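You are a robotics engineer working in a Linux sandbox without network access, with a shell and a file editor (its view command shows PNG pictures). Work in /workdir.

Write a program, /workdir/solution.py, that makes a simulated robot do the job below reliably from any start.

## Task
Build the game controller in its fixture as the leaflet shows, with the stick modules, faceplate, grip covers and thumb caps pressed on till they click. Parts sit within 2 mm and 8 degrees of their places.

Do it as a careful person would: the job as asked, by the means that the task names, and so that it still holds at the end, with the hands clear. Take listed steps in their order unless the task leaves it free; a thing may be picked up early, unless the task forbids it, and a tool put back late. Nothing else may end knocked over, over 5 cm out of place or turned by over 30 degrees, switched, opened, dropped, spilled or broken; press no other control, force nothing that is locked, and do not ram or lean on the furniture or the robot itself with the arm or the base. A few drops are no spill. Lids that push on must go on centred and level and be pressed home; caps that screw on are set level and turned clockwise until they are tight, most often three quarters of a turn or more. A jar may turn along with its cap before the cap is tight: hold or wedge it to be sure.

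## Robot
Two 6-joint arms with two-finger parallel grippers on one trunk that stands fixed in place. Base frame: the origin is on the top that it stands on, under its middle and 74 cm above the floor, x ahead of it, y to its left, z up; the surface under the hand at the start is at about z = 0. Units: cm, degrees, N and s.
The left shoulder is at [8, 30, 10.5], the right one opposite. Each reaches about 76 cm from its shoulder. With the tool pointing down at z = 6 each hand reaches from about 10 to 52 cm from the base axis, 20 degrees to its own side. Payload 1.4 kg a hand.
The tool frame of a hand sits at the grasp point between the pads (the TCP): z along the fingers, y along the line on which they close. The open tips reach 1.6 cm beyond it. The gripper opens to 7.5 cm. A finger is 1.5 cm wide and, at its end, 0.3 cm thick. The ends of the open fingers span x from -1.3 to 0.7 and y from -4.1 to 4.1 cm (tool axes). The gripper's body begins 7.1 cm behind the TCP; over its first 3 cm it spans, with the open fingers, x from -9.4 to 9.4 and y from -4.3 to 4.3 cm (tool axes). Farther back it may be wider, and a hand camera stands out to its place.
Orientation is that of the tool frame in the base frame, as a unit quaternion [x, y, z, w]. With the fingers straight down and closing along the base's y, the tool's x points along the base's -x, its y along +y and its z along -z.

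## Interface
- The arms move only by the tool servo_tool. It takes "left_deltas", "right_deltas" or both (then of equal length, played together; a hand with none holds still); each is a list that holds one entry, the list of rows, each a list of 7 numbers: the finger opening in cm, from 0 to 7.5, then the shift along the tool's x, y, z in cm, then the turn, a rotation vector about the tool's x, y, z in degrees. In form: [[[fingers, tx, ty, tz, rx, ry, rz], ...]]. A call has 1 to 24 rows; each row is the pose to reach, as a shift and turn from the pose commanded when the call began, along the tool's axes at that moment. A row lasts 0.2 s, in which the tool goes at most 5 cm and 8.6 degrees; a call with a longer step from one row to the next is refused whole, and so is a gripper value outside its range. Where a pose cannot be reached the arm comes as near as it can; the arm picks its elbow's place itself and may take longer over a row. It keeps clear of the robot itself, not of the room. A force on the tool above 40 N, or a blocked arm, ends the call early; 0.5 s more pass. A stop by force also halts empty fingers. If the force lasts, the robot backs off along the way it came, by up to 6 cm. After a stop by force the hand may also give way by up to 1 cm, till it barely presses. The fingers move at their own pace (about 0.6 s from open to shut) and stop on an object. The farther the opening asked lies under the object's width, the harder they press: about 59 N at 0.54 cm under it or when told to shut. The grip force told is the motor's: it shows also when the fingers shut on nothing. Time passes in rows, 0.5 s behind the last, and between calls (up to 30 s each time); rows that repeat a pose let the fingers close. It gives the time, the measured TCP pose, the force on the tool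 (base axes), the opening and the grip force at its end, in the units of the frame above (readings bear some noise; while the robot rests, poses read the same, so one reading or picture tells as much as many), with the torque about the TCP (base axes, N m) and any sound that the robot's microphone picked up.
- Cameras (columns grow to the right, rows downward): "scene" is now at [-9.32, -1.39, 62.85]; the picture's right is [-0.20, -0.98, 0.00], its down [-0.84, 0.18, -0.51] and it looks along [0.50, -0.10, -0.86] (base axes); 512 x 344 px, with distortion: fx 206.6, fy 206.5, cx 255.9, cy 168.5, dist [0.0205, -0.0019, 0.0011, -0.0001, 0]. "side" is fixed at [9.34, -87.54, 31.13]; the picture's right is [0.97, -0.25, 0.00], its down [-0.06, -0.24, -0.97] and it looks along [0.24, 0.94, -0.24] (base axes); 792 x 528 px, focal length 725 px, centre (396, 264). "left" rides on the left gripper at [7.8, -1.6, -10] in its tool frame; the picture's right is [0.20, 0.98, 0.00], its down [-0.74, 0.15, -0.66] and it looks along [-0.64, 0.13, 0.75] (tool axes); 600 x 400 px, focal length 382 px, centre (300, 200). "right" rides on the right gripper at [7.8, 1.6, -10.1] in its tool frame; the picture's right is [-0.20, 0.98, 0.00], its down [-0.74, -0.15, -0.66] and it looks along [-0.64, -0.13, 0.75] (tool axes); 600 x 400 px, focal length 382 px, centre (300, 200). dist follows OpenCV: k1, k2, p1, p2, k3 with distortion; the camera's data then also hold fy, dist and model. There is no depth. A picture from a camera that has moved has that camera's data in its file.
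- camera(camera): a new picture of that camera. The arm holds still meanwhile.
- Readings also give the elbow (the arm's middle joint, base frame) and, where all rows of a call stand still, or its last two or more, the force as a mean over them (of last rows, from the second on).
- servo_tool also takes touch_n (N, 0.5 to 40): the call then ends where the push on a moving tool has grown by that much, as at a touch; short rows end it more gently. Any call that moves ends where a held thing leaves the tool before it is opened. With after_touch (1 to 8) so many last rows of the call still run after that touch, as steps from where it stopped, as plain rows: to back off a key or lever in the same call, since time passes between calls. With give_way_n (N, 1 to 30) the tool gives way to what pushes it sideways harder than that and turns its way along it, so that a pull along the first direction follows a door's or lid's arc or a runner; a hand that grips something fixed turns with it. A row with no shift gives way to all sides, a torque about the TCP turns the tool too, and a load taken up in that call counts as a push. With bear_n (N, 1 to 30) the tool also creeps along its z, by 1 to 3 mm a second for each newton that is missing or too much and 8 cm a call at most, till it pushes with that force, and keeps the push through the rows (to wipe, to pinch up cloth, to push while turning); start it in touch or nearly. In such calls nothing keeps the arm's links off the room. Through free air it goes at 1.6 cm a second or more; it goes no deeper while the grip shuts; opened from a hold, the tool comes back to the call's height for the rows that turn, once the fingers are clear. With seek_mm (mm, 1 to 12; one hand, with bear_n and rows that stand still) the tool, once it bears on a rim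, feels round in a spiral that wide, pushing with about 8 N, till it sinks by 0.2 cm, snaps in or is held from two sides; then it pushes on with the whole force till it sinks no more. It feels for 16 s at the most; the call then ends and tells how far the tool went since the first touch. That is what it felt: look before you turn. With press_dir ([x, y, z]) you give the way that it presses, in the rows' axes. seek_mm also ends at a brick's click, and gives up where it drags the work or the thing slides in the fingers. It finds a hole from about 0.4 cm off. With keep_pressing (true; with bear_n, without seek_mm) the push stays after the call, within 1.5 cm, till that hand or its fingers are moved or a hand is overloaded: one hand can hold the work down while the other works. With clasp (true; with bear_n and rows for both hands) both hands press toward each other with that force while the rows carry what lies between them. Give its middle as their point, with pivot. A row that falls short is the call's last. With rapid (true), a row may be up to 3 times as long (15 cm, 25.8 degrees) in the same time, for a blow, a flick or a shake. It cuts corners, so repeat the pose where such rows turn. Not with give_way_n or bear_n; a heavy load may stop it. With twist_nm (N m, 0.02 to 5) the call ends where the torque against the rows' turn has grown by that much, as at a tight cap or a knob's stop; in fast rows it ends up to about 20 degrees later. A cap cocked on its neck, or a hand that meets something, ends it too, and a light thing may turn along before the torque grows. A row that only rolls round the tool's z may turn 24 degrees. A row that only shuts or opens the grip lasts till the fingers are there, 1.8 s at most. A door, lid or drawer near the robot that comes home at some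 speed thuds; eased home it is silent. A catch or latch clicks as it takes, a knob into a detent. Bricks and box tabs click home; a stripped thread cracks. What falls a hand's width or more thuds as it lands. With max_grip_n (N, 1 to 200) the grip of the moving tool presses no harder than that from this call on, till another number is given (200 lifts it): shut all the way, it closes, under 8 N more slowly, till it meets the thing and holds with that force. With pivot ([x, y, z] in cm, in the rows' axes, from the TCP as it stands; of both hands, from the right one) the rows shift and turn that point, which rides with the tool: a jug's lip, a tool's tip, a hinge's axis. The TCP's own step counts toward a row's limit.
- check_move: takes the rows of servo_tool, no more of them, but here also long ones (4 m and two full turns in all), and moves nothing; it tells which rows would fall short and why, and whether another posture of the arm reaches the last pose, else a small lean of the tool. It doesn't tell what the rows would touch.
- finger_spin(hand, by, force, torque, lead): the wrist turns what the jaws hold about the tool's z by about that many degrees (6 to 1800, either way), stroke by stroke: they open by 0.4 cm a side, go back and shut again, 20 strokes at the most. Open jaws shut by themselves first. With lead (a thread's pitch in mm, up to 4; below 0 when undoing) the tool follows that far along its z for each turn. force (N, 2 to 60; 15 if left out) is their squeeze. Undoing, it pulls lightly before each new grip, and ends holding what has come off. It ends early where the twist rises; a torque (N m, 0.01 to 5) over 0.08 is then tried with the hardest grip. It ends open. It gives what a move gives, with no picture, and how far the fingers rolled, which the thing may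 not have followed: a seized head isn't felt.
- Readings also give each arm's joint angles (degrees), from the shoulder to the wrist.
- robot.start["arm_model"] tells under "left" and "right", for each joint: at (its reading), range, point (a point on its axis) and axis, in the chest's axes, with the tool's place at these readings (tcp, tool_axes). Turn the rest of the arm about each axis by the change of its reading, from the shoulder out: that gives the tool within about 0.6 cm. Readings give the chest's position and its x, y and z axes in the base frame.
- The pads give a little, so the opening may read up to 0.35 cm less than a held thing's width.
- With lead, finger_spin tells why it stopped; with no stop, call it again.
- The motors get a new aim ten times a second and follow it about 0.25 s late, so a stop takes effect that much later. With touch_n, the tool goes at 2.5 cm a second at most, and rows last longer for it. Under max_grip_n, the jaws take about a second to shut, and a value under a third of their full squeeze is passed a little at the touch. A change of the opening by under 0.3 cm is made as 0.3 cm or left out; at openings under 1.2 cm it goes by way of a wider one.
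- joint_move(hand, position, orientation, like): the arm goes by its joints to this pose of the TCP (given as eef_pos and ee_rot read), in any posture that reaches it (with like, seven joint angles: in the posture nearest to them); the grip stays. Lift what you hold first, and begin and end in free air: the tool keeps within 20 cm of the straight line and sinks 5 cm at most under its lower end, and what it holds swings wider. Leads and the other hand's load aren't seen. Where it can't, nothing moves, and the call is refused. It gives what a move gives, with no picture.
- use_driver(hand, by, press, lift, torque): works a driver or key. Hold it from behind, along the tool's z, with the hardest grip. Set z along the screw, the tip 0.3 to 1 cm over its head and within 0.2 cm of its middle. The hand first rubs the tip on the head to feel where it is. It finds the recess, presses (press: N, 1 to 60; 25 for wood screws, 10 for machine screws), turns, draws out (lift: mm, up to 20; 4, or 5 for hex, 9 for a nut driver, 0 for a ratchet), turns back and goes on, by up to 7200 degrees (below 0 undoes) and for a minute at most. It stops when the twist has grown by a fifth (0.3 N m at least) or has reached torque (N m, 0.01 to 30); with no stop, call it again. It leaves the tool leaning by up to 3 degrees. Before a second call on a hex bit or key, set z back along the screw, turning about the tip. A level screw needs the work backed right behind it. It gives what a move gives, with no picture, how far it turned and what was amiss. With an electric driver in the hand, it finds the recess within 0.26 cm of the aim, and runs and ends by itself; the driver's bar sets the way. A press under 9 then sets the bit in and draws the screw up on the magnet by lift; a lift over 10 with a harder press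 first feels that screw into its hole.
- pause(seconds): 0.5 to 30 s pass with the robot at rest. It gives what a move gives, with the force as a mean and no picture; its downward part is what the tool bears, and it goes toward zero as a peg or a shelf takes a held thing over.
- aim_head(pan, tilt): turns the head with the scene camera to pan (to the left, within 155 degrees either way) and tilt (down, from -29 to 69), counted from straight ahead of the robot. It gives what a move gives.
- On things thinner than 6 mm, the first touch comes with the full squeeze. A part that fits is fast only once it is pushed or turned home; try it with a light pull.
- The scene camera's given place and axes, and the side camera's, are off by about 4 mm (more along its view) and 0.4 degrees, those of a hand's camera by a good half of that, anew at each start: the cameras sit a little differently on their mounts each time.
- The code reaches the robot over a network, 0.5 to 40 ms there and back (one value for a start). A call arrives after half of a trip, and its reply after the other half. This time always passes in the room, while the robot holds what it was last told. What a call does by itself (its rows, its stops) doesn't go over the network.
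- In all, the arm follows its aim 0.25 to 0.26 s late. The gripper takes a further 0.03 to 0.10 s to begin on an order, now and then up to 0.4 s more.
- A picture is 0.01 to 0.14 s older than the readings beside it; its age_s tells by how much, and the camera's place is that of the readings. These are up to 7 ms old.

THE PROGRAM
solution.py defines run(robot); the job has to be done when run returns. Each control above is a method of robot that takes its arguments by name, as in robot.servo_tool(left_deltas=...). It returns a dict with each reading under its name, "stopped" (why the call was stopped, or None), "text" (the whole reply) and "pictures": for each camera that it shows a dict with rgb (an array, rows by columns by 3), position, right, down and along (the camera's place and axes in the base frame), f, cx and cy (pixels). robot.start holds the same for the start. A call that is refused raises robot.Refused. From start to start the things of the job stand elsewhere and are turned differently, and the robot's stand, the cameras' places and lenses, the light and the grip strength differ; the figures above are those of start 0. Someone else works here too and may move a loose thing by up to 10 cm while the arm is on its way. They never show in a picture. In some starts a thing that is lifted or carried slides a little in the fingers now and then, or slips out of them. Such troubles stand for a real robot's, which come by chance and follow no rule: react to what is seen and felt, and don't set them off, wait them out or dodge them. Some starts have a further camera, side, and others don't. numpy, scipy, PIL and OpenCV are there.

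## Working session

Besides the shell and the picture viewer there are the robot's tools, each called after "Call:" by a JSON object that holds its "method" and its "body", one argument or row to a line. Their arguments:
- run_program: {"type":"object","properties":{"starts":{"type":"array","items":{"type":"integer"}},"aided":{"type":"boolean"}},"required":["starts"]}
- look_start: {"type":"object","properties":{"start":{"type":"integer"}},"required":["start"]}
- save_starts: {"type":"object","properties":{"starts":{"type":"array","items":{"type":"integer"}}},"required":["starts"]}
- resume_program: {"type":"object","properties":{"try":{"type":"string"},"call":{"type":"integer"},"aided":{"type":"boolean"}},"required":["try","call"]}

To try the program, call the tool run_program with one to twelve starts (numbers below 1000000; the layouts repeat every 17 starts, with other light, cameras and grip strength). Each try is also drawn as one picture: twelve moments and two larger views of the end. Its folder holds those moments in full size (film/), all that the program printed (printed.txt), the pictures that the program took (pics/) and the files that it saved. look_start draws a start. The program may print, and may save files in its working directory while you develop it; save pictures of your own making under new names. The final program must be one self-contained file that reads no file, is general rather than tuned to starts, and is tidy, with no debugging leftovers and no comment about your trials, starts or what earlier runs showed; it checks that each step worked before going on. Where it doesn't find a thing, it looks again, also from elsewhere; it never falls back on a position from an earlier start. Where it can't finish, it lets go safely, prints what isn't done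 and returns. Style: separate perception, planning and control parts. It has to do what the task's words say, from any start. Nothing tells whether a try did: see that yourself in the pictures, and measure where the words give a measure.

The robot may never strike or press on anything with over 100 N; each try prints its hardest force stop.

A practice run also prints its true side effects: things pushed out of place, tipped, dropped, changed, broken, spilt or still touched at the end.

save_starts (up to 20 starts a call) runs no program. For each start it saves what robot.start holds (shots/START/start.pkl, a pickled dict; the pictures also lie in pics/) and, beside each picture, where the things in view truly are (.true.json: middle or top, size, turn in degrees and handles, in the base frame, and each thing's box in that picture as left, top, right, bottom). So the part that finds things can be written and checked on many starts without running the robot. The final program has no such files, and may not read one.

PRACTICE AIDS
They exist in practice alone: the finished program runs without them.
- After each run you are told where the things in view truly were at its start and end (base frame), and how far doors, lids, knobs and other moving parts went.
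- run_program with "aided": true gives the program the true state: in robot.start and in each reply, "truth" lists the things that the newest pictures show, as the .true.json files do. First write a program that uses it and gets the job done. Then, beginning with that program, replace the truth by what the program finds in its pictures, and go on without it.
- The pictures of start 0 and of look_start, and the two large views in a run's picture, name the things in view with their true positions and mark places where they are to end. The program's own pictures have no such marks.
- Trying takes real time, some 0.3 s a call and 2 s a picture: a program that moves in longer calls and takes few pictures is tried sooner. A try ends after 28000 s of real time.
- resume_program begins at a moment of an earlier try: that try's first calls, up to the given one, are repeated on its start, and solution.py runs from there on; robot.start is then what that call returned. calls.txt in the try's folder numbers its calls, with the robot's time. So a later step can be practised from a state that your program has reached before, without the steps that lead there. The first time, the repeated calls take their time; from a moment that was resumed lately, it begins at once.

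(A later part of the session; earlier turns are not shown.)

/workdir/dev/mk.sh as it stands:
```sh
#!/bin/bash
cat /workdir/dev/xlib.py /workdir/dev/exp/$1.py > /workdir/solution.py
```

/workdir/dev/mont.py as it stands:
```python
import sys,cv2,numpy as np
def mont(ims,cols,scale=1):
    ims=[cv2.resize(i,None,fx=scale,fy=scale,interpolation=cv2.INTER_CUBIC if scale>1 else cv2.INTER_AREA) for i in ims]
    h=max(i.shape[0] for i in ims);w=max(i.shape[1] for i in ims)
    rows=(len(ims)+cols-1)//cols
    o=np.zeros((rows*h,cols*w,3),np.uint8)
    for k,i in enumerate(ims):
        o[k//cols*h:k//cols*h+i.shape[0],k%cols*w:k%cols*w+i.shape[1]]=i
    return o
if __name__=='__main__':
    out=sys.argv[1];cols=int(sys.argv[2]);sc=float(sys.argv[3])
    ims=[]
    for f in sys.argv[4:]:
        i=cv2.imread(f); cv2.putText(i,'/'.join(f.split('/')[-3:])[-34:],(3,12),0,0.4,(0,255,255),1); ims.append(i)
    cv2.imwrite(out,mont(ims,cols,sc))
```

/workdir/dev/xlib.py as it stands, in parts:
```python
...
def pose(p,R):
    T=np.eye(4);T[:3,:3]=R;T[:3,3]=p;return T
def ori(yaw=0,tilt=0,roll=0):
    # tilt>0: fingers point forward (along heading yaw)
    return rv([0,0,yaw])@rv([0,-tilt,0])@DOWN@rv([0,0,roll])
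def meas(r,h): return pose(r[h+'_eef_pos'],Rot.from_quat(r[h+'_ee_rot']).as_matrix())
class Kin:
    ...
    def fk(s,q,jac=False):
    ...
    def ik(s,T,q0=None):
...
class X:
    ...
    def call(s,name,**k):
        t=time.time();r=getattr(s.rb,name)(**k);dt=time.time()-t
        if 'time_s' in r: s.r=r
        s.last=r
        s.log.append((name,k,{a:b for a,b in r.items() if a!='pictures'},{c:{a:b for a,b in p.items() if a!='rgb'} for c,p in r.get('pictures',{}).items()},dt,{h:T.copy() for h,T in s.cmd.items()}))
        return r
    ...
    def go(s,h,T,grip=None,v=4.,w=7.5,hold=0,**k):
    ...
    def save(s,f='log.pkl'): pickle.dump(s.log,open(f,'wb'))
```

```bash
cd /workdir; head -c 3200 runs/004_start0/printed.txt | tail -n +2; cat > dev/rot.py <<'E'
import sys,cv2,numpy as np
from mont import mont
out=sys.argv[1];cols=int(sys.argv[2]);sc=float(sys.argv[3])
ims=[]
for f in sys.argv[4:]:
    i=cv2.imread(f)[::-1,::-1].copy(); cv2.putText(i,f.split('/')[-1],(3,12),0,0.4,(0,255,255),1); ims.append(i)
cv2.imwrite(out,mont(ims,cols,sc))
E
P=runs/004_start0/pics; python3 dev/rot.py dev/v/a.png 3 1 $P/{003,005,008,010,012,014,016,019,021}_right.png
```

```text
1.6 [35.52, -25.11, 17.91] [ 36. -25.  18.] [1.8, -1.1, 2.2] [10.5, -9.0, 0.0, 102.2, 59.3, 94.0, 8.3] [] 0.31
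3.1 [42.03, -7.92, 20.19] [42. -8. 20.] [-1.0, -0.8, -2.8] [35.2, 13.8, 0.0, 75.4, 58.4, 105.6, 24.8] [] 0.32
0.3018319606781006
4.2 [47.6, -16.16, 19.09] [ 48. -16.  18.] [0.0, -0.2, 1.1] [20.3, 15.2, 0.0, 76.6, 53.2, 97.6, 10.2] [] 0.23
0.256878137588501
5.2 [48.09, -7.81, 18.57] [48. -8. 18.] [-3.7, -0.3, -1.6] [29.8, 24.0, 0.0, 66.1, 54.8, 99.6, 15.0] [] 0.2
0.34841251373291016
6.4 [47.09, 1.09, 18.68] [47.  1. 18.] [-3.6, -2.5, -2.8] [39.6, 36.8, 0.0, 45.8, 62.9, 102.8, 19.9] [] 0.25
0.2436046600341797
7.3 [46.49, 0.76, 13.12] [47.  1. 12.] [0.2, 0.3, 0.4] [39.5, 39.2, 0.0, 52.5, 60.7, 102.4, 20.5] [] 0.21
0.25359439849853516
8.5 [46.96, -7.96, 11.49] [47. -8. 12.] [2.8, 1.1, 1.6] [30.4, 27.5, 0.0, 74.3, 51.5, 100.7, 18.6] [] 0.24
0.25054216384887695
9.7 [46.89, -17.11, 11.32] [ 47. -17.  12.] [3.4, 1.4, 1.0] [18.6, 18.2, 0.0, 87.8, 45.9, 95.0, 8.5] [] 0.24
0.2536766529083252
10.7 [44.95, -17.17, 8.28] [ 44. -17.   7.] [0.3, -0.5, 0.6] [18.9, 19.4, 0.0, 91.8, 46.2, 93.8, 8.2] [] 0.2
0.3571808338165283
12.0 [43.89, -8.02, 7.45] [44. -8.  7.] [-3.3, -3.4, -1.3] [30.6, 27.9, 0.0, 81.3, 50.8, 96.3, 18.8] [] 0.26
0.2566869258880615
13.2 [44.38, 1.18, 7.69] [44.  1.  7.] [-3.2, -2.2, -0.4] [39.6, 41.8, 0.0, 58.5, 59.2, 97.3, 22.6] [] 0.24
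0.23503756523132324
14.5 [37.0, -5.26, 12.09] [36. -6. 14.] [-0.4, -0.8, -0.7] [36.6, 38.2, 0.0, 54.2, 86.2, 91.6, 25.1] [] 0.28
0.26218724250793457
15.5 [34.88, -5.93, 6.4] [35. -6.  8.] [2.4, 2.4, 0.5] [36.6, 34.6, 0.0, 73.6, 74.1, 91.2, 33.7] [] 0.2
0.26357579231262207
16.5 [36.88, -5.3, 8.44] [37. -6. 10.] [-4.3, -2.7, -1.5] [33.4, 43.2, 0.0, 55.8, 86.2, 85.8, 33.0] [] 0.21
0.3643763065338135
17.5 [34.67, -9.51, 4.49] [ 35. -10.   7.] [2.2, 1.2, -0.2] [29.9, 37.9, 0.0, 75.3, 77.2, 85.5, 29.9] [] 0.22
0.26299309730529785
18.6 [35.84, -1.57, 5.18] [35. -2.  7.] [-3.2, -2.1, -0.5] [38.0, 46.4, 0.0, 57.7, 80.2, 84.8, 36.0] [] 0.29
0.2647261619567871
21.4 [33.94, -3.13, 5.22] [32. -6.  8.] [5.0, 6.4, 3.3] [51.9, 30.9, 0.0, 83.0, 61.2, 102.7, -23.9] [] 0.71
0.31760573387145996
26.3 [30.29, -5.64, 4.46] [30. -6.  8.] [2.6, 0.9, 0.3] [41.5, 7.9, 0.0, 114.9, 49.2, 96.8, 109.8] [] 1.23
0.4504868984222412
taken ['stopped', 'text', 'taken', 'truth', 'pictures']
[{"name": "battery pack", "centre": [43.4, -12.3, 0.5], "size": [4.6, 3.0, 0.9], "yaw": -24.0, "tilt": 0, "foot_top_z": [0.0, 0.9]}, {"name": "main circuit board", "centre": [41.6, 17.2, 1.8], "size": [14.4, 4.4, 1.0], "yaw": -90.0, "tilt": 0, "foot_top_z": [1.3, 2.3]}, {"name": "rumble motor", "centre": [19.7, 21.7, 0.7], "size": [1.6, 2.1, 1.5], "yaw": 141.0, "tilt": 0, "foot_top_z": [0.0, 1.5]}, {"name": "shoulder but
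```

View /workdir/dev/v/a.png

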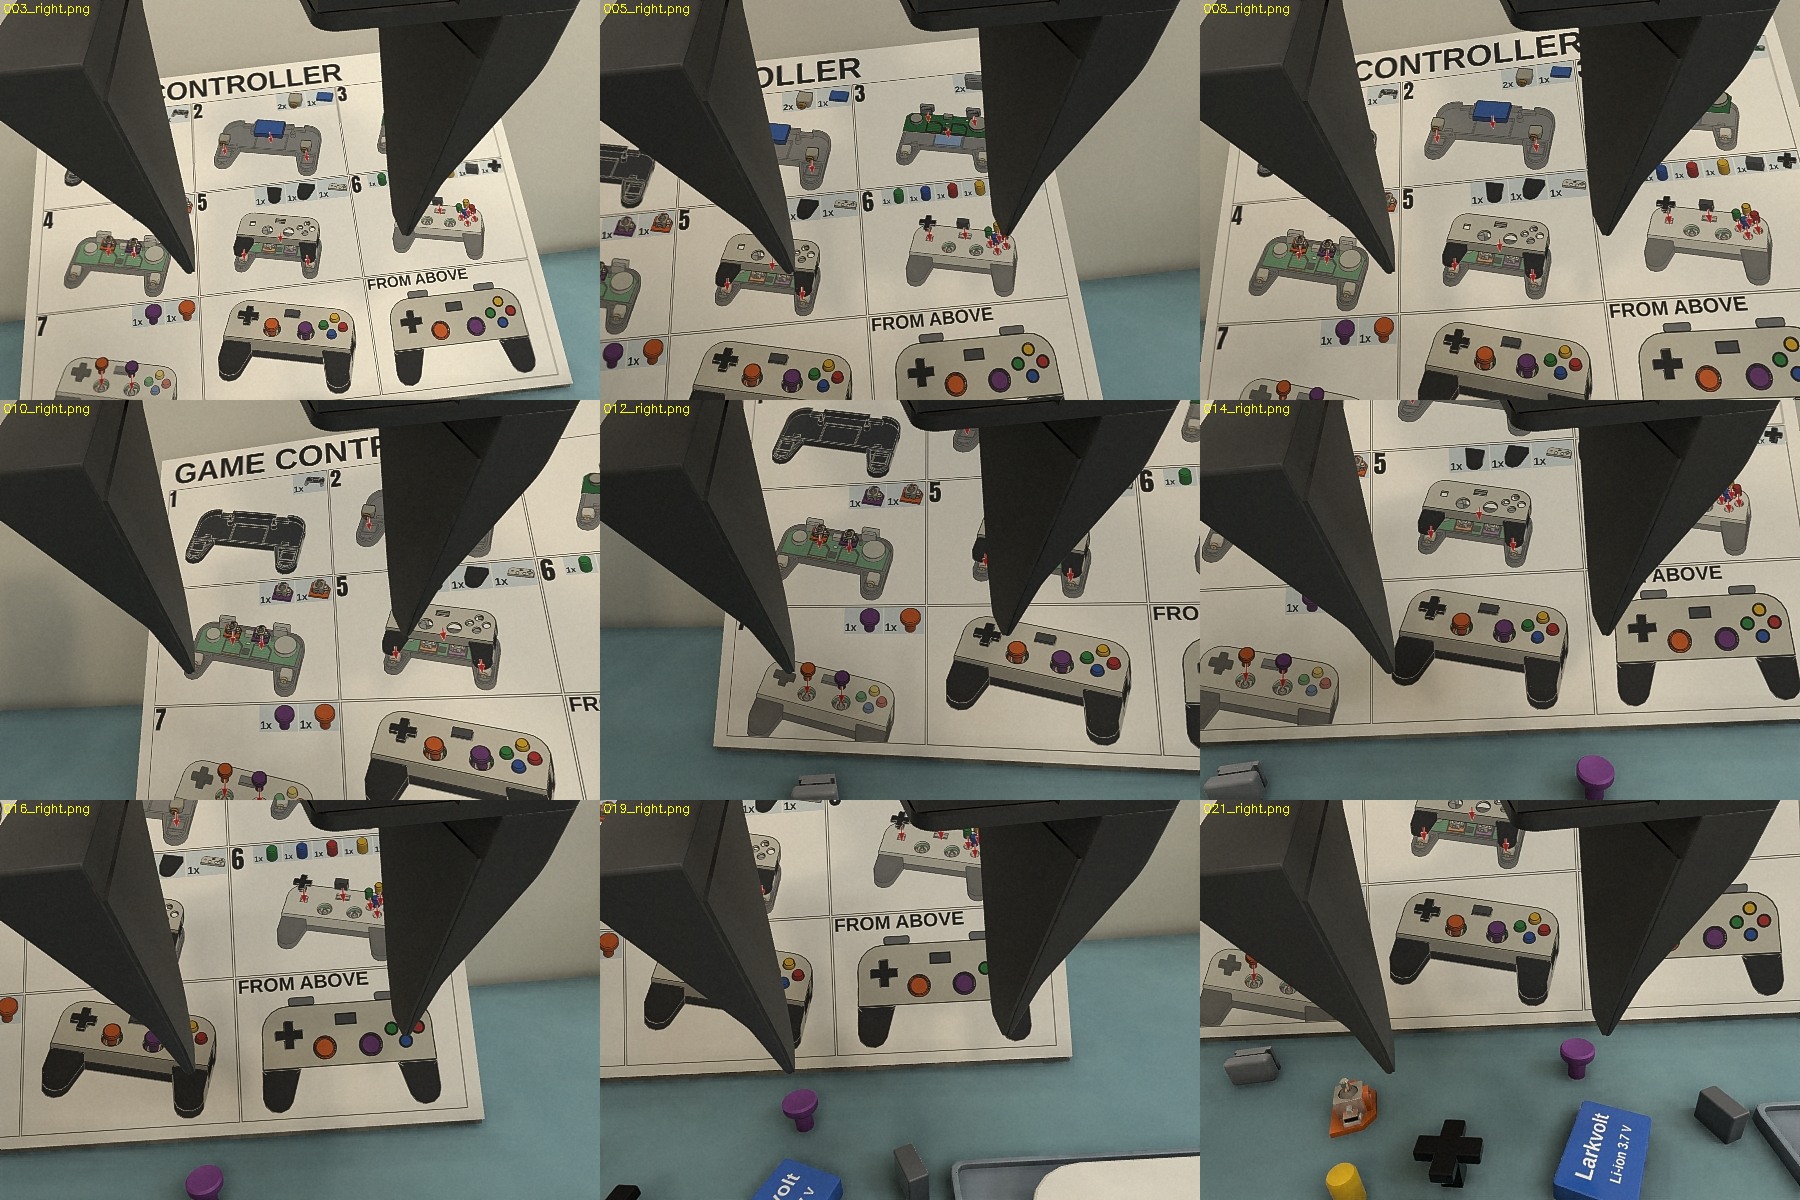

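```bash
cd /workdir; P=runs/004_start0/pics; python3 dev/rot.py dev/v/a.png 2 1.5 $P/{025,027,030,032,034,039}_right.png
```

```text
(no output)
```

View /workdir/dev/v/a.png

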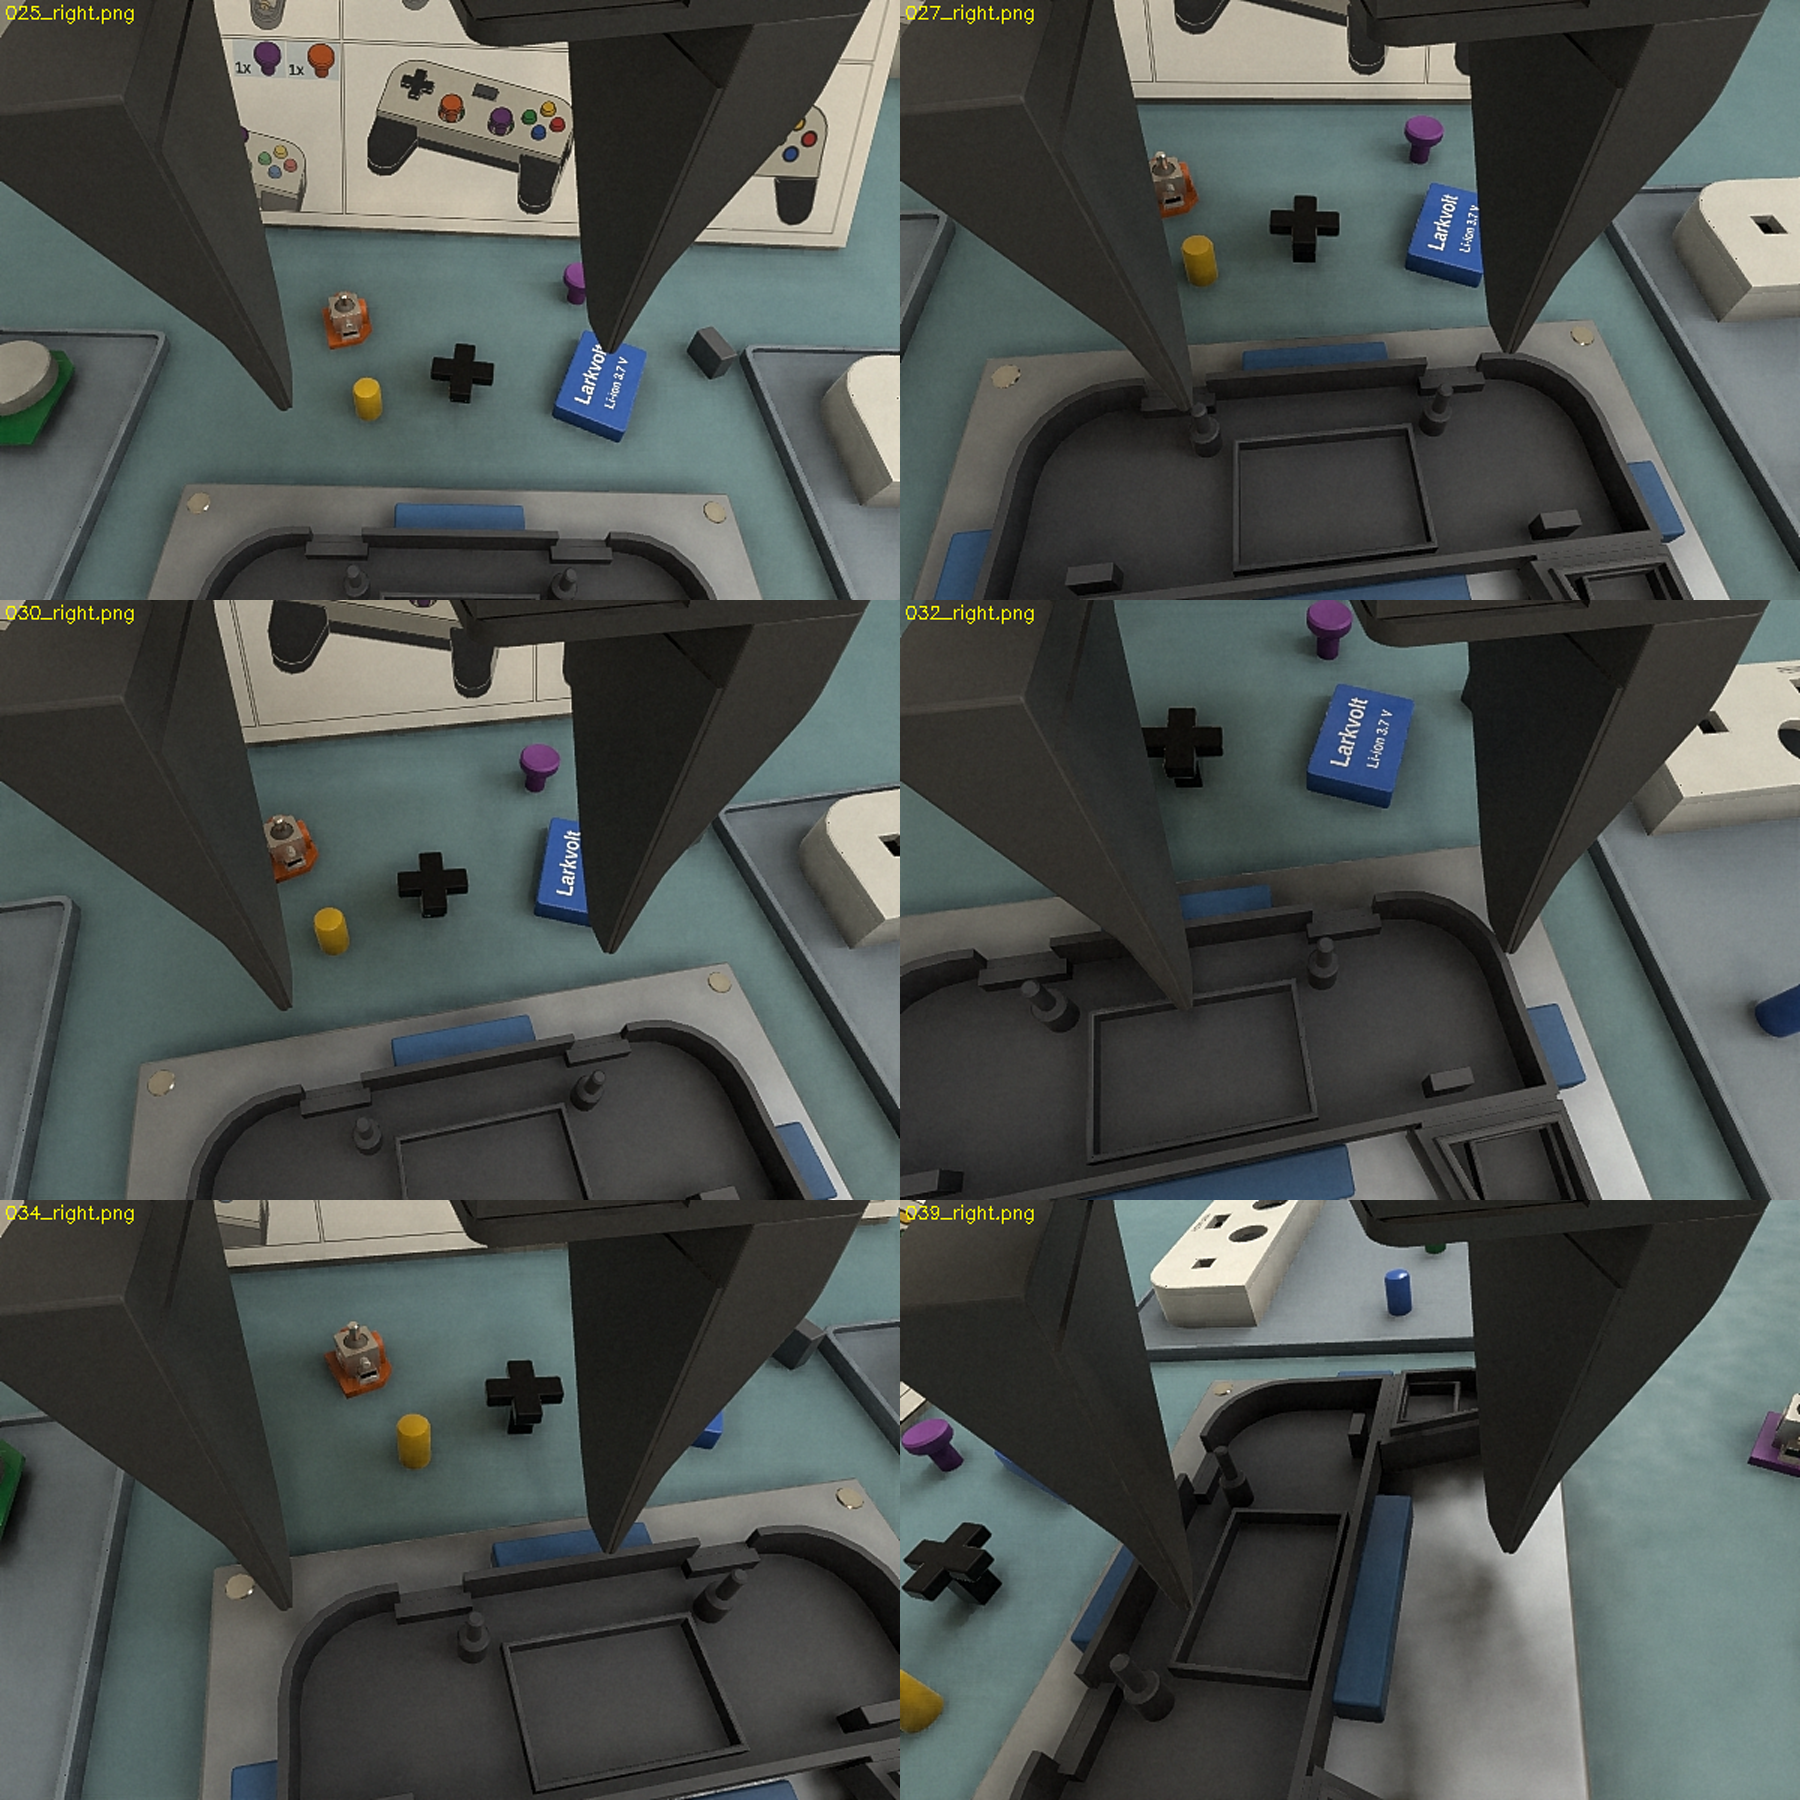

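View /workdir/runs/004_start0/film.png

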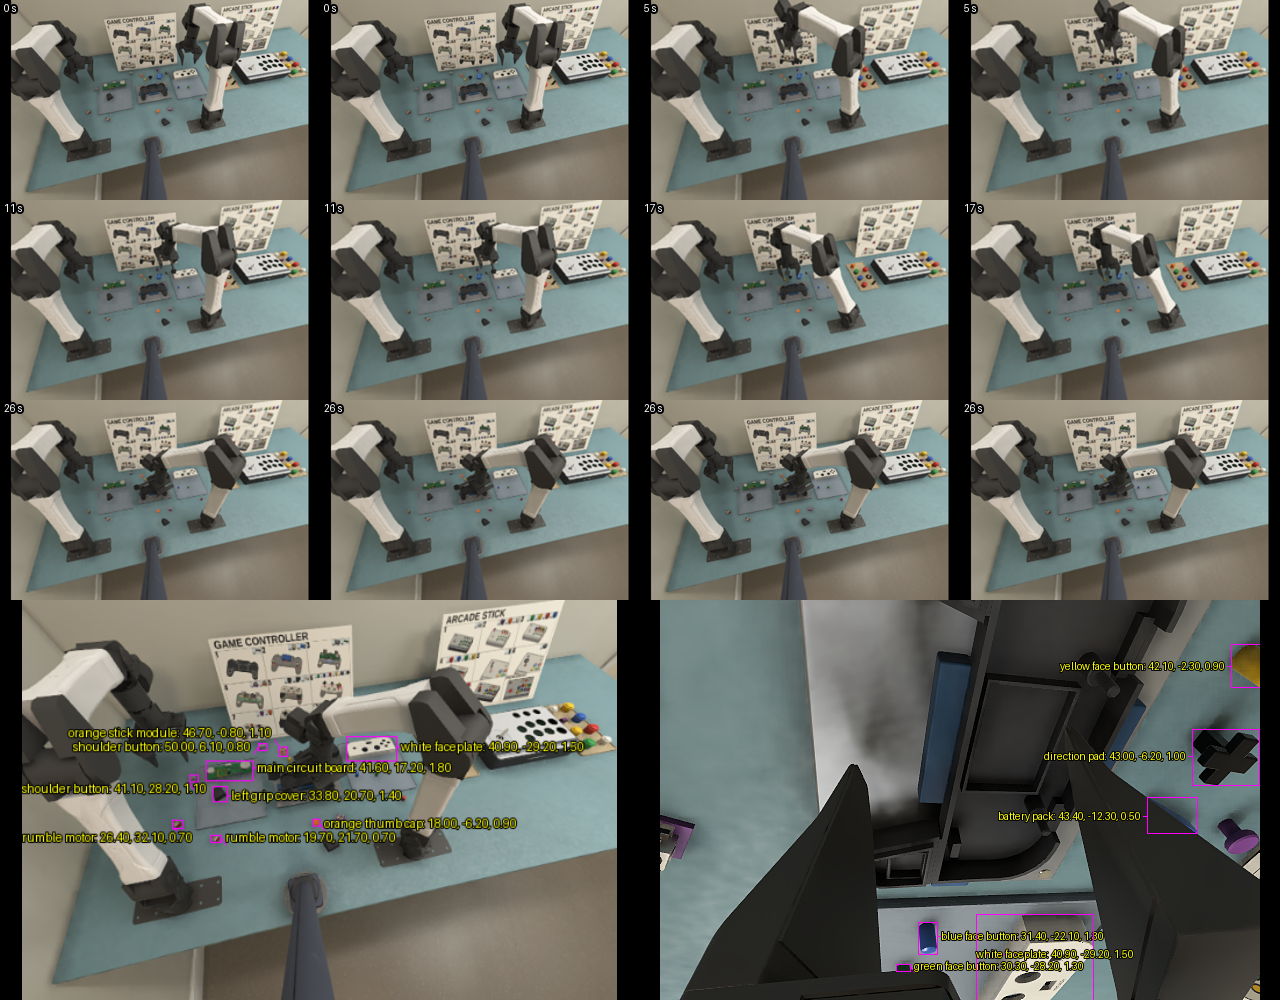

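```bash
cd /workdir; cut -c1-200 runs/004_start0/calls.txt | head -8; python3 - <<'E'
import pickle
L=pickle.load(open('runs/004_start0/log.pkl','rb'))
for l in L:
    if l[0]=='servo_tool':
        t=l[2]['text'].split('\n')
        ex=[x for x in t if not x.startswith(('left_','right_','chest','head','time_s','right joints'))]
        print(l[2]['time_s'],ex,[k for k in l[2] if not k.startswith(('left_','right_','chest','head','time_s'))] if ex else '')
E
```

```text
1 1.6 s servo_tool
2 3.1 s servo_tool
3 3.1 s camera
4 4.2 s servo_tool
5 4.3 s camera
6 5.2 s servo_tool
7 5.2 s camera
8 6.4 s servo_tool
1.6 [] 
3.1 [] 
4.2 [] 
5.2 [] 
6.4 [] 
7.3 [] 
8.5 [] 
9.7 [] 
10.7 [] 
12.0 [] 
13.2 [] 
14.5 ['right hand out of reach, approached as far as the arm can: row 4 (row 4: joint 4 at its end (1 is at the shoulder); short by 1.1 cm and 2.0 degrees)'] ['stopped', 'text', 'right hand out of reach, approached as far as the arm can', "right joints allow a turn about the tool's z of", 'truth']
15.5 [] 
16.5 ['right hand out of reach, approached as far as the arm can: row 2 (row 2: joint 4 at its end (1 is at the shoulder); short by 0.5 cm and 3.0 degrees)'] ['stopped', 'text', 'right hand out of reach, approached as far as the arm can', "right joints allow a turn about the tool's z of", 'truth']
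17.5 [] 
18.6 [] 
21.4 [] 
26.3 [] 
```

```bash
cd /workdir; cat > dev/exp/e2.py <<'E'
def run(robot):
    x=X(robot)
    h='right'
    K=Kin(robot.start['arm_model'][h],np.array(robot.start['chest position']))
    T=pose([30,-15,9],ori(20,0))
    r=x.call('joint_move',hand=h,position=list(T[:3,3]),orientation=list(Rot.from_matrix(T[:3,:3]).as_quat()))
    print(r['text'])
    x.cmd[h]=T
    q0,ok=K.ik(T);print(q0,ok)
    rec=[]
    def step(q,hold=0):
        r=x.go(h,K.fk(q),hold=hold)
        rec.append((r['time_s'],q.copy(),meas(r,h),np.array(r[h+'_joint angles'])[[0,1,3,4,5,6]],r[h+'_contact_force'],r[h+'_ft_torque']))
    amp=np.array([2,2,2,4,4,4.])
    tri=np.r_[np.arange(0,1,.1),np.arange(1,-1,-.1),np.arange(-1,1,.1),np.arange(1,0,-.1)]
    for a in tri: step(q0+amp*a*np.array([1,1,-1,1,1,1]))
    for k in range(5): step(q0,hold=4)
    rg=np.random.default_rng(0)
    for k in range(40):
        q=q0+amp*rg.uniform(-1,1,6)
        step(q);step(q,hold=1)
    pickle.dump((rec,K.__dict__),open('rec.pkl','wb'))
    x.save()
E
dev/mk.sh e2
```

```text
(no output)
```

Call:
{"method": "run_program", "body": {
  "starts": [0,1]
}}

```text
start 0: the program ran to its end; ended at 121 s after 146 calls; force stops 0; side effects: none; picture: runs/005_start0/film.png
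truly, at the start (base frame, cm): battery pack middle [43.4, -12.3, 0.5], turned -24.0 degrees; main circuit board middle [41.6, 17.2, 1.8], turned -90.0 degrees; rumble motor middle [19.7, 21.7, 0.7], turned 141.0 degrees; shoulder button middle [41.1, 28.2, 1.1], turned -147.0 degrees; rumble motor middle [26.4, 32.1, 0.7], turned 128.0 degrees; shoulder button middle [50.0, 6.1, 0.8], turned 97.0 degrees; yellow face button middle [42.1, -2.3, 0.9], turned -110.0 degrees; red face button middle [20.4, -33.1, 0.9], turned -147.0 degrees; blue face button middle [31.4, -22.1, 1.3], turned 135.0 degrees; green face button middle [30.3, -28.2, 1.3], turned 12.0 degrees; direction pad middle [43.0, -6.2, 1.0], turned 174.0 degrees; centre button middle [45.0, -17.5, 0.8], turned 21.0 degrees; white faceplate middle [40.9, -29.2, 1.5], turned -90.0 degrees; orange stick module middle [46.7, -0.8, 1.1], turned -163.0 degrees; orange thumb cap middle [18.0, -6.2, 0.9], turned 178.0 degrees; left grip cover middle [33.8, 20.7, 1.4], turned 116.0 degrees
truly, at the end (base frame, cm): battery pack middle [43.4, -12.3, 0.5], turned -24.0 degrees; main circuit board middle [41.6, 17.2, 1.8], turned -90.0 degrees; rumble motor middle [19.7, 21.7, 0.7], turned 141.0 degrees; shoulder button middle [41.1, 28.2, 1.1], turned -147.0 degrees; rumble motor middle [26.4, 32.1, 0.7], turned 128.0 degrees; shoulder button middle [50.0, 6.1, 0.8], turned 97.0 degrees; yellow face button middle [42.1, -2.3, 0.9], turned -110.0 degrees; red face button middle [20.4, -33.1, 0.9], turned -147.0 degrees; blue face button middle [31.4, -22.1, 1.3], turned 135.0 degrees; green face button middle [30.3, -28.2, 1.3], turned 12.0 degrees; direction pad middle [43.0, -6.2, 1.0], turned 174.0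 degrees; centre button middle [45.0, -17.5, 0.8], turned 21.0 degrees; white faceplate middle [40.9, -29.2, 1.5], turned -90.0 degrees; orange stick module middle [46.7, -0.8, 1.1], turned -163.0 degrees; orange thumb cap middle [18.0, -6.2, 0.9], turned 178.0 degrees; left grip cover middle [33.8, 20.7, 1.4], turned 116.0 degrees
time_s: 1.1
left_eef_pos: [39.72, 29.39, 11.9]
left_ee_rot: [-0.003, 1.0, -0.006, -0.002]
left_contact_force: [0.1, 0.6, 0.2]
left_ft_torque: [0.02, 0.0, 0.0]
left_grip_width: 7.5
left_grasp_force: 0.2
left_joint angles: [0.6, 24.7, 0.0, 75.7, 79.7, 89.3, 0.9]
left_elbow: [18.99, 29.88, 34.49]
right_eef_pos: [29.68, -15.25, 8.94]
right_ee_rot: [-0.184, 0.983, -0.002, -0.019]
right_contact_force: [1.9, 1.0, 0.7]
right_ft_torque: [0.02, 0.01, 0.05]
right_grip_width: 7.5
right_grasp_force: 0.0
right_joint angles: [30.2, 13.5, 0.0, 98.0, 70.7, 89.5, 9.0]
right_elbow: [12.99, -25.9, 36.19]
chest position: [-0.01, 0.0, 10.5]
chest axes: [[1.0, 0.0, 0.0], [0.0, 1.0, 0.0], [0.0, 0.0, 1.0]]
head pan, tilt: [-11.8, 59.2]
[30.39344032 12.28125812 98.93099274 68.79291168 90.00457636 10.39634476] True

start 1: the program ran to its end; ended at 121 s after 146 calls; force stops 0; side effects: none; picture: runs/005_start1/film.png
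truly, at the start (base frame, cm): battery pack middle [31.5, 25.4, 0.5], turned -9.0 degrees; main circuit board middle [41.6, 7.2, 1.8], turned -90.0 degrees; rumble motor middle [43.3, 24.6, 0.7], turned -119.0 degrees; shoulder button middle [29.4, -27.0, 0.8], turned 164.0 degrees; rumble motor middle [22.6, 20.6, 0.7], turned -63.0 degrees; shoulder button middle [18.2, -16.1, 0.8], turned -61.0 degrees; yellow face button middle [43.7, -20.2, 0.9], turned -153.0 degrees; red face button middle [19.1, -51.0, 0.9], turned -50.0 degrees; blue face button middle [39.2, -9.9, 0.9], turned -2.0 degrees; green face button middle [20.1, -34.9, 0.9], turned -14.0 degrees; direction pad middle [42.8, -13.9, 1.0], turned -152.0 degrees; centre button middle [52.6, -40.7, 0.8], turned 52.0 degrees; white faceplate middle [40.9, -39.2, 1.5], turned -90.0 degrees; orange stick module middle [33.7, 15.3, 1.5], turned 81.0 degrees; orange thumb cap middle [48.2, -39.8, 0.9], turned -54.0 degrees; left grip cover middle [18.1, 13.1, 1.0], turned -125.0 degrees
truly, at the end (base frame, cm): battery pack middle [31.5, 25.4, 0.5], turned -9.0 degrees; main circuit board middle [41.6, 7.2, 1.8], turned -90.0 degrees; rumble motor middle [43.3, 24.6, 0.7], turned -119.0 degrees; shoulder button middle [29.4, -27.0, 0.8], turned 164.0 degrees; rumble motor middle [22.6, 20.6, 0.7], turned -63.0 degrees; shoulder button middle [18.2, -16.1, 0.8], turned -61.0 degrees; yellow face button middle [43.7, -20.2, 0.9], turned -153.0 degrees; red face button middle [19.1, -51.0, 0.9], turned -50.0 degrees; blue face button middle [39.2, -9.9, 0.9], turned -2.0 degrees; green face button middle [20.1, -34.9, 0.9], turned -14.0 degrees; direction pad middle [42.8, -13.9, 1.0], turned -152.0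 degrees; centre button middle [52.6, -40.7, 0.8], turned 52.0 degrees; white faceplate middle [40.9, -39.2, 1.5], turned -90.0 degrees; orange stick module middle [33.7, 15.3, 1.5], turned 81.0 degrees; orange thumb cap middle [48.2, -39.8, 0.9], turned -54.0 degrees; left grip cover middle [18.1, 13.1, 1.0], turned -125.0 degrees
time_s: 1.1
left_eef_pos: [39.86, 29.42, 11.32]
left_ee_rot: [-0.003, 1.0, -0.005, -0.001]
left_contact_force: [-0.4, 0.3, -0.6]
left_ft_torque: [0.02, 0.02, 0.0]
left_grip_width: 7.49
left_grasp_force: 0.0
left_joint angles: [0.6, 24.8, 0.0, 76.9, 78.3, 89.4, 0.9]
left_elbow: [19.09, 29.89, 34.49]
right_eef_pos: [29.77, -15.26, 9.0]
right_ee_rot: [-0.185, 0.983, -0.003, -0.019]
right_contact_force: [1.8, 1.7, 0.7]
right_ft_torque: [-0.01, -0.02, 0.06]
right_grip_width: 7.49
right_grasp_force: 0.1
right_joint angles: [30.1, 13.6, 0.0, 97.7, 70.9, 89.5, 8.9]
right_elbow: [13.09, -25.91, 36.2]
chest position: [-0.01, 0.0, 10.47]
chest axes: [[1.0, 0.0, 0.0], [0.0, 1.0, 0.0], [0.0, 0.0, 1.0]]
head pan, tilt: [-9.6, 64.4]
[30.39642647 12.26669431 98.87472545 68.8567035  90.00085246 10.39768003] True
```

```bash
cd /workdir; ls runs; python3 -c "import matplotlib" 
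```

```text
002_start3
003_start0
004_start0
005_start0
005_start1Traceback (most recent call last):
  File "<string>", line 1, in <module>
    import matplotlib
ModuleNotFoundError: No module named 'matplotlib'
```

```bash
cd /workdir; stat -c '%n %y' runs/005_start*/solution.py runs/005_start*/rec.pkl; cat > dev/t2.py <<'E'
import sys;sys.path.insert(0,'/workdir/dev')
from xlib import *
np.set_printoptions(precision=2,suppress=True,linewidth=200)
for s in (0,):
    rec,kd=pickle.load(open(f'/workdir/runs/005_start{s}/rec.pkl','rb'))
    K=Kin.__new__(Kin);K.__dict__=kd
    for i,(t,q,M,qr,F,Tq) in enumerate(rec[:85]):
        if i<65 and i%2: continue
        C,J=K.fk(qr,True)
        tau=J.T@np.r_[np.array(F)/100,Tq]
        print(i,q-rec[62][1],'err',qr-q,'tau',tau,'fkerr',C[:3,3]-M[:3,3])
E
python3 dev/t2.py
```

```text
runs/005_start0/solution.py 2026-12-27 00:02:34.897388238 +0000
runs/005_start1/solution.py 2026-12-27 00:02:34.302158103 +0000
runs/005_start0/rec.pkl 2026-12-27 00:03:07.204724562 +0000
runs/005_start1/rec.pkl 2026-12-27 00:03:07.306081866 +0000
0 [0. 0. 0. 0. 0. 0.] err [ 0.01  1.12 -0.73  0.51 -0.4  -0.4 ] tau [-0.02 -0.31 -1.16 -0.79 -0.01 -0.02] fkerr [0.02 0.01 0.04]
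2 [ 0.4  0.4 -0.4  0.8  0.8  0.8] err [-0.19  0.72 -0.33 -0.19 -0.6  -0.8 ] tau [-0.18 -0.16 -0.7  -0.5   0.1  -0.06] fkerr [0.02 0.02 0.04]
4 [ 0.8  0.8 -0.8  1.6  1.6  1.6] err [-0.59  0.32  0.07 -0.69 -0.7  -0.8 ] tau [-0.33  0.08 -0.04 -0.13  0.21 -0.09] fkerr [0.02 0.01 0.04]
6 [ 1.2  1.2 -1.2  2.4  2.4  2.4] err [-0.59  0.02  0.47 -0.49 -0.8  -0.8 ] tau [-0.04  0.23  0.45  0.21  0.01 -0.03] fkerr [0.   0.01 0.  ]
8 [ 1.6  1.6 -1.6  3.2  3.2  3.2] err [-0.59 -0.38  0.87 -0.89 -0.7  -1.  ] tau [-0.21  0.34  0.55  0.18  0.15 -0.06] fkerr [-0.  0.  0.]
10 [ 2.  2. -2.  4.  4.  4.] err [-0.49 -0.78  1.17 -0.79 -0.7  -0.9 ] tau [-0.09  0.27  0.97  0.62  0.03 -0.06] fkerr [-0.02 -0.04  0.02]
12 [ 1.6  1.6 -1.6  3.2  3.2  3.2] err [-0.09 -0.38  0.47  0.11  0.2   0.2 ] tau [-0.41  0.23  0.62  0.36  0.2  -0.06] fkerr [ 0.02 -0.01  0.02]
14 [ 1.2  1.2 -1.2  2.4  2.4  2.4] err [0.21 0.02 0.07 0.81 0.8  0.9 ] tau [-0.06  0.43  0.37 -0.01  0.07  0.05] fkerr [0.01 0.01 0.01]
16 [ 0.8  0.8 -0.8  1.6  1.6  1.6] err [ 0.41  0.42 -0.33  1.01  0.7   0.7 ] tau [ 0.2  -0.05  0.08  0.17 -0.13  0.07] fkerr [ 0.   -0.01 -0.  ]
18 [ 0.4  0.4 -0.4  0.8  0.8  0.8] err [ 0.41  0.72 -0.63  0.81  0.6   0.9 ] tau [ 0.09 -0.1  -0.67 -0.52 -0.08  0.08] fkerr [ 0.   -0.01  0.03]
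20 [0. 0. 0. 0. 0. 0.] err [ 0.61  1.12 -0.53  0.81  0.7   0.8 ] tau [ 0.16 -0.18 -0.61 -0.4  -0.05  0.07] fkerr [-0.03 -0.02  0.01]
22 [-0.4 -0.4  0.4 -0.8 -0.8 -0.8] err [ 0.51  1.32 -0.63  0.71  0.8   0.8 ] tau [ 0.18 -0.3  -1.07 -0.7  -0.13  0.07] fkerr [0.01 0.02 0.  ]
24 [-0.8 -0.8  0.8 -1.6 -1.6 -1.6] err [ 0.41  1.52 -0.83  0.81  0.6   0.6 ] tau [ 0.25 -0.14 -1.04 -0.78 -0.13  0.08] fkerr [ 0.01 -0.03 -0.03]
26 [-1.2 -1.2  1.2 -2.4 -2.4 -2.4] err [ 0.71  1.32 -0.83  0.81  0.9   0.8 ] tau [ 0.03  0.01 -0.9  -0.83  0.05  0.02] fkerr [ 0.02  0.04 -0.  ]
28 [-1.6 -1.6  1.6 -3.2 -3.2 -3.2] err [ 0.51  1.32 -0.93  0.91  0.7   0.9 ] tau [ 0.24 -0.22 -1.16 -0.88 -0.21  0.14] fkerr [-0.03 -0.01  0.01]
30 [-2. -2.  2. -4. -4. -4.] err [ 0.61  1.02 -0.43  0.51  0.8   0.7 ] tau [-0.15 -0.15 -0.77 -0.55  0.08  0.04] fkerr [ 0.02  0.01 -0.01]
32 [-1.6 -1.6  1.6 -3.2 -3.2 -3.2] err [ 0.21  0.62 -0.03 -0.29 -0.   -0.2 ] tau [ 0.09  0.29  0.2  -0.1  -0.05  0.03] fkerr [-0.    0.03  0.02]
34 [-1.2 -1.2  1.2 -2.4 -2.4 -2.4] err [ 0.01  0.22  0.37 -0.79 -0.6  -0.6 ] tau [-0.09  0.1   0.05 -0.07  0.04 -0.05] fkerr [0.   0.01 0.  ]
36 [-0.8 -0.8  0.8 -1.6 -1.6 -1.6] err [-0.29 -0.18  0.77 -0.69 -0.6  -0.6 ] tau [-0.03  0.25  0.4   0.09  0.06 -0.08] fkerr [0.   0.02 0.02]
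38 [-0.4 -0.4  0.4 -0.8 -0.8 -0.8] err [-0.39 -0.48  0.87 -0.89 -0.7  -0.8 ] tau [-0.35  0.14  0.51  0.31  0.24 -0.15] fkerr [ 0.01  0.05 -0.02]
40 [0. 0. 0. 0. 0. 0.] err [-0.59 -0.88  1.07 -0.89 -0.8  -0.7 ] tau [ 0.1   0.6   1.6   0.9  -0.04 -0.05] fkerr [0.02 0.01 0.01]
42 [ 0.4  0.4 -0.4  0.8  0.8  0.8] err [-0.39 -0.78  0.87 -0.59 -0.6  -0.7 ] tau [ 0.03  0.53  1.47  0.86  0.04 -0.09] fkerr [ 0.01 -0.02  0.02]
44 [ 0.8  0.8 -0.8  1.6  1.6  1.6] err [-0.59 -0.98  1.07 -0.79 -0.6  -0.7 ] tau [-0.06  0.3   1.08  0.69  0.01 -0.07] fkerr [ 0.05 -0.   -0.  ]
46 [ 1.2  1.2 -1.2  2.4  2.4  2.4] err [-0.59 -1.08  1.07 -0.79 -0.8  -0.8 ] tau [-0.06  0.21  1.04  0.73  0.05 -0.09] fkerr [ 0.02 -0.    0.03]
48 [ 1.6  1.6 -1.6  3.2  3.2  3.2] err [-0.49 -0.98  0.97 -0.69 -0.7  -0.9 ] tau [-0.16  0.28  0.9   0.54  0.09 -0.08] fkerr [ 0.01 -0.   -0.  ]
50 [ 2.  2. -2.  4.  4.  4.] err [-0.49 -0.78  0.97 -0.49 -0.7  -0.5 ] tau [-0.28  0.31  1.04  0.64  0.17 -0.13] fkerr [-0. -0.  0.]
52 [ 1.6  1.6 -1.6  3.2  3.2  3.2] err [-0.19 -0.28  0.37  0.31  0.1   0.2 ] tau [ 0.28  0.06  0.45  0.4  -0.17  0.07] fkerr [-0.03 -0.   -0.02]
54 [ 1.2  1.2 -1.2  2.4  2.4  2.4] err [ 0.11  0.12 -0.03  0.81  0.6   0.6 ] tau [-0.01 -0.01  0.05  0.04  0.02  0.06] fkerr [-0.04  0.02 -0.01]
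56 [ 0.8  0.8 -0.8  1.6  1.6  1.6] err [ 0.41  0.42 -0.43  0.71  0.6   0.7 ] tau [ 0.34 -0.02 -0.47 -0.36 -0.16  0.07] fkerr [ 0. -0. -0.]
58 [ 0.4  0.4 -0.4  0.8  0.8  0.8] err [ 0.41  0.82 -0.83  0.91  0.6   0.8 ] tau [-0.11 -0.04 -0.77 -0.63  0.05  0.05] fkerr [-0.02  0.    0.02]
60 [0. 0. 0. 0. 0. 0.] err [ 0.51  1.12 -0.53  0.41  0.7   0.6 ] tau [ 0.04 -0.07 -0.9  -0.71 -0.03  0.05] fkerr [-0.03 -0.02 -0.  ]
62 [0. 0. 0. 0. 0. 0.] err [ 0.51  1.12 -0.53  0.41  0.7   0.6 ] tau [-0.04 -0.05 -0.84 -0.68  0.01  0.09] fkerr [-0.02 -0.   -0.  ]
64 [0. 0. 0. 0. 0. 0.] err [ 0.41  1.12 -0.53  0.41  0.7   0.6 ] tau [-0.03 -0.11 -0.7  -0.54  0.01  0.06] fkerr [ 0.01 -0.02 -0.  ]
65 [ 0.55 -0.92 -1.84 -3.87  2.51  3.3 ] err [-0.04  1.24  1.11  1.07 -0.81 -1.  ] tau [-0.06  0.51  0.27 -0.14  0.05 -0.01] fkerr [-0.03 -0.    0.01]
66 [ 0.55 -0.92 -1.84 -3.87  2.51  3.3 ] err [-0.04  1.14  1.11  0.37 -0.61 -0.6 ] tau [-0.23  0.45  0.2  -0.18  0.15 -0.09] fkerr [ 0.02 -0.   -0.02]
67 [ 0.43  0.92  0.17  3.48  2.53 -3.98] err [ 0.08 -0.6  -0.71 -0.97 -0.63  1.18] tau [ 0.12 -0.29 -0.62 -0.35 -0.17  0.12] fkerr [-0.    0.02  0.  ]
68 [ 0.43  0.92  0.17  3.48  2.53 -3.98] err [ 0.08 -0.6  -0.41 -0.67 -0.63  0.58] tau [-0.06 -0.1  -0.15 -0.09 -0.02  0.06] fkerr [-0.01  0.03  0.01]
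69 [ 1.43 -1.87  0.92 -2.59  2.91  0.33] err [-0.32  1.28 -0.75  1.5  -0.61 -1.23] tau [-0.15 -0.24 -0.87 -0.57  0.11 -0.06] fkerr [-0.01  0.01  0.04]
70 [ 1.43 -1.87  0.92 -2.59  2.91  0.33] err [-0.22  1.08 -0.45  0.6  -0.41 -0.63] tau [-0.37 -0.22 -1.09 -0.83  0.16 -0.  ] fkerr [-0.01 -0.01 -0.01]
71 [-0.8  -0.31 -1.89 -3.01  1.36  1.18] err [ 0.61 -0.47  1.66  0.51  0.83 -0.67] tau [-0.07  0.59  0.86  0.35  0.04 -0.04] fkerr [0.02 0.02 0.01]
72 [-0.8  -0.31 -1.89 -3.01  1.36  1.18] err [ 0.41 -0.47  1.46  0.31  0.63 -0.47] tau [ 0.24  0.51  1.07  0.6  -0.03 -0.08] fkerr [0.   0.02 0.01]
73 [ 0.46 -0.47  1.99  3.85  1.48  1.2 ] err [-0.45 -0.22 -1.02 -1.14  0.41 -0.4 ] tau [-0.18 -0.25 -0.26 -0.03  0.15 -0.07] fkerr [-0.01 -0.02  0.01]
74 [ 0.46 -0.47  1.99  3.85  1.48  1.2 ] err [-0.35 -0.22 -0.92 -0.44  0.41 -0.4 ] tau [-0.12 -0.15 -0.12  0.    0.09 -0.06] fkerr [-0.02  0.01 -0.01]
75 [ 0.75 -0.44 -1.46  1.77  0.2  -1.52] err [-0.55 -0.34  1.23  0.94  0.59  1.02] tau [-0.22  0.26  0.74  0.48  0.14  0.01] fkerr [-0.01 -0.02  0.01]
76 [ 0.75 -0.44 -1.46  1.77  0.2  -1.52] err [-0.45 -0.34  1.03  0.54  0.39  0.42] tau [-0.06  0.55  1.07  0.51  0.05 -0.  ] fkerr [-0.03  0.03  0.03]
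77 [-0.06  1.56  1.74 -1.14  0.57 -1.43] err [ 0.16 -1.24 -0.47  0.94  0.12  0.43] tau [-0.11  0.01  0.    0.05  0.09  0.02] fkerr [-0.03 -0.01  0.01]
78 [-0.06  1.56  1.74 -1.14  0.57 -1.43] err [ 0.16 -1.14 -0.17  0.14  0.12  0.43] tau [-0.2  -0.46 -0.4   0.06  0.11 -0.02] fkerr [-0.02  0.03  0.  ]
79 [ 0.38 -0.65 -0.43  3.12 -2.18  0.99] err [-0.17  0.97  1.3  -1.62  1.18 -1.18] tau [ 0.18  0.42  0.41 -0.02 -0.06  0.  ] fkerr [-0.01 -0.01 -0.  ]
80 [ 0.38 -0.65 -0.43  3.12 -2.18  0.99] err [-0.17  0.97  0.9  -0.62  0.58 -0.68] tau [ 0.08  0.36  0.21 -0.19  0.02 -0.02] fkerr [-0.01 -0.01  0.  ]
81 [-1.66  1.33  1.15 -2.09  3.01 -3.53] err [ 0.47 -0.91 -0.58  1.69 -1.52  1.54] tau [ 0.19 -0.06  0.13  0.2  -0.18  0.03] fkerr [ 0.01 -0.02  0.02]
82 [-1.66  1.33  1.15 -2.09  3.01 -3.53] err [ 0.37 -0.81 -0.58  0.59 -0.42  0.84] tau [ 0.06 -0.16  0.13  0.29 -0.08  0.06] fkerr [-0.01  0.   -0.01]
83 [-0.66 -1.4  -0.2   2.37 -2.15 -3.58] err [-0.34  1.72  0.67 -1.36  1.65  0.49] tau [-0.06  0.48  0.29 -0.2   0.04  0.01] fkerr [0.01 0.01 0.02]
84 [-0.66 -1.4  -0.2   2.37 -2.15 -3.58] err [-0.24  1.42  0.67 -0.56  0.75  0.49] tau [-0.2   0.1   0.03 -0.09  0.11  0.03] fkerr [-0.02  0.01 -0.01]
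```

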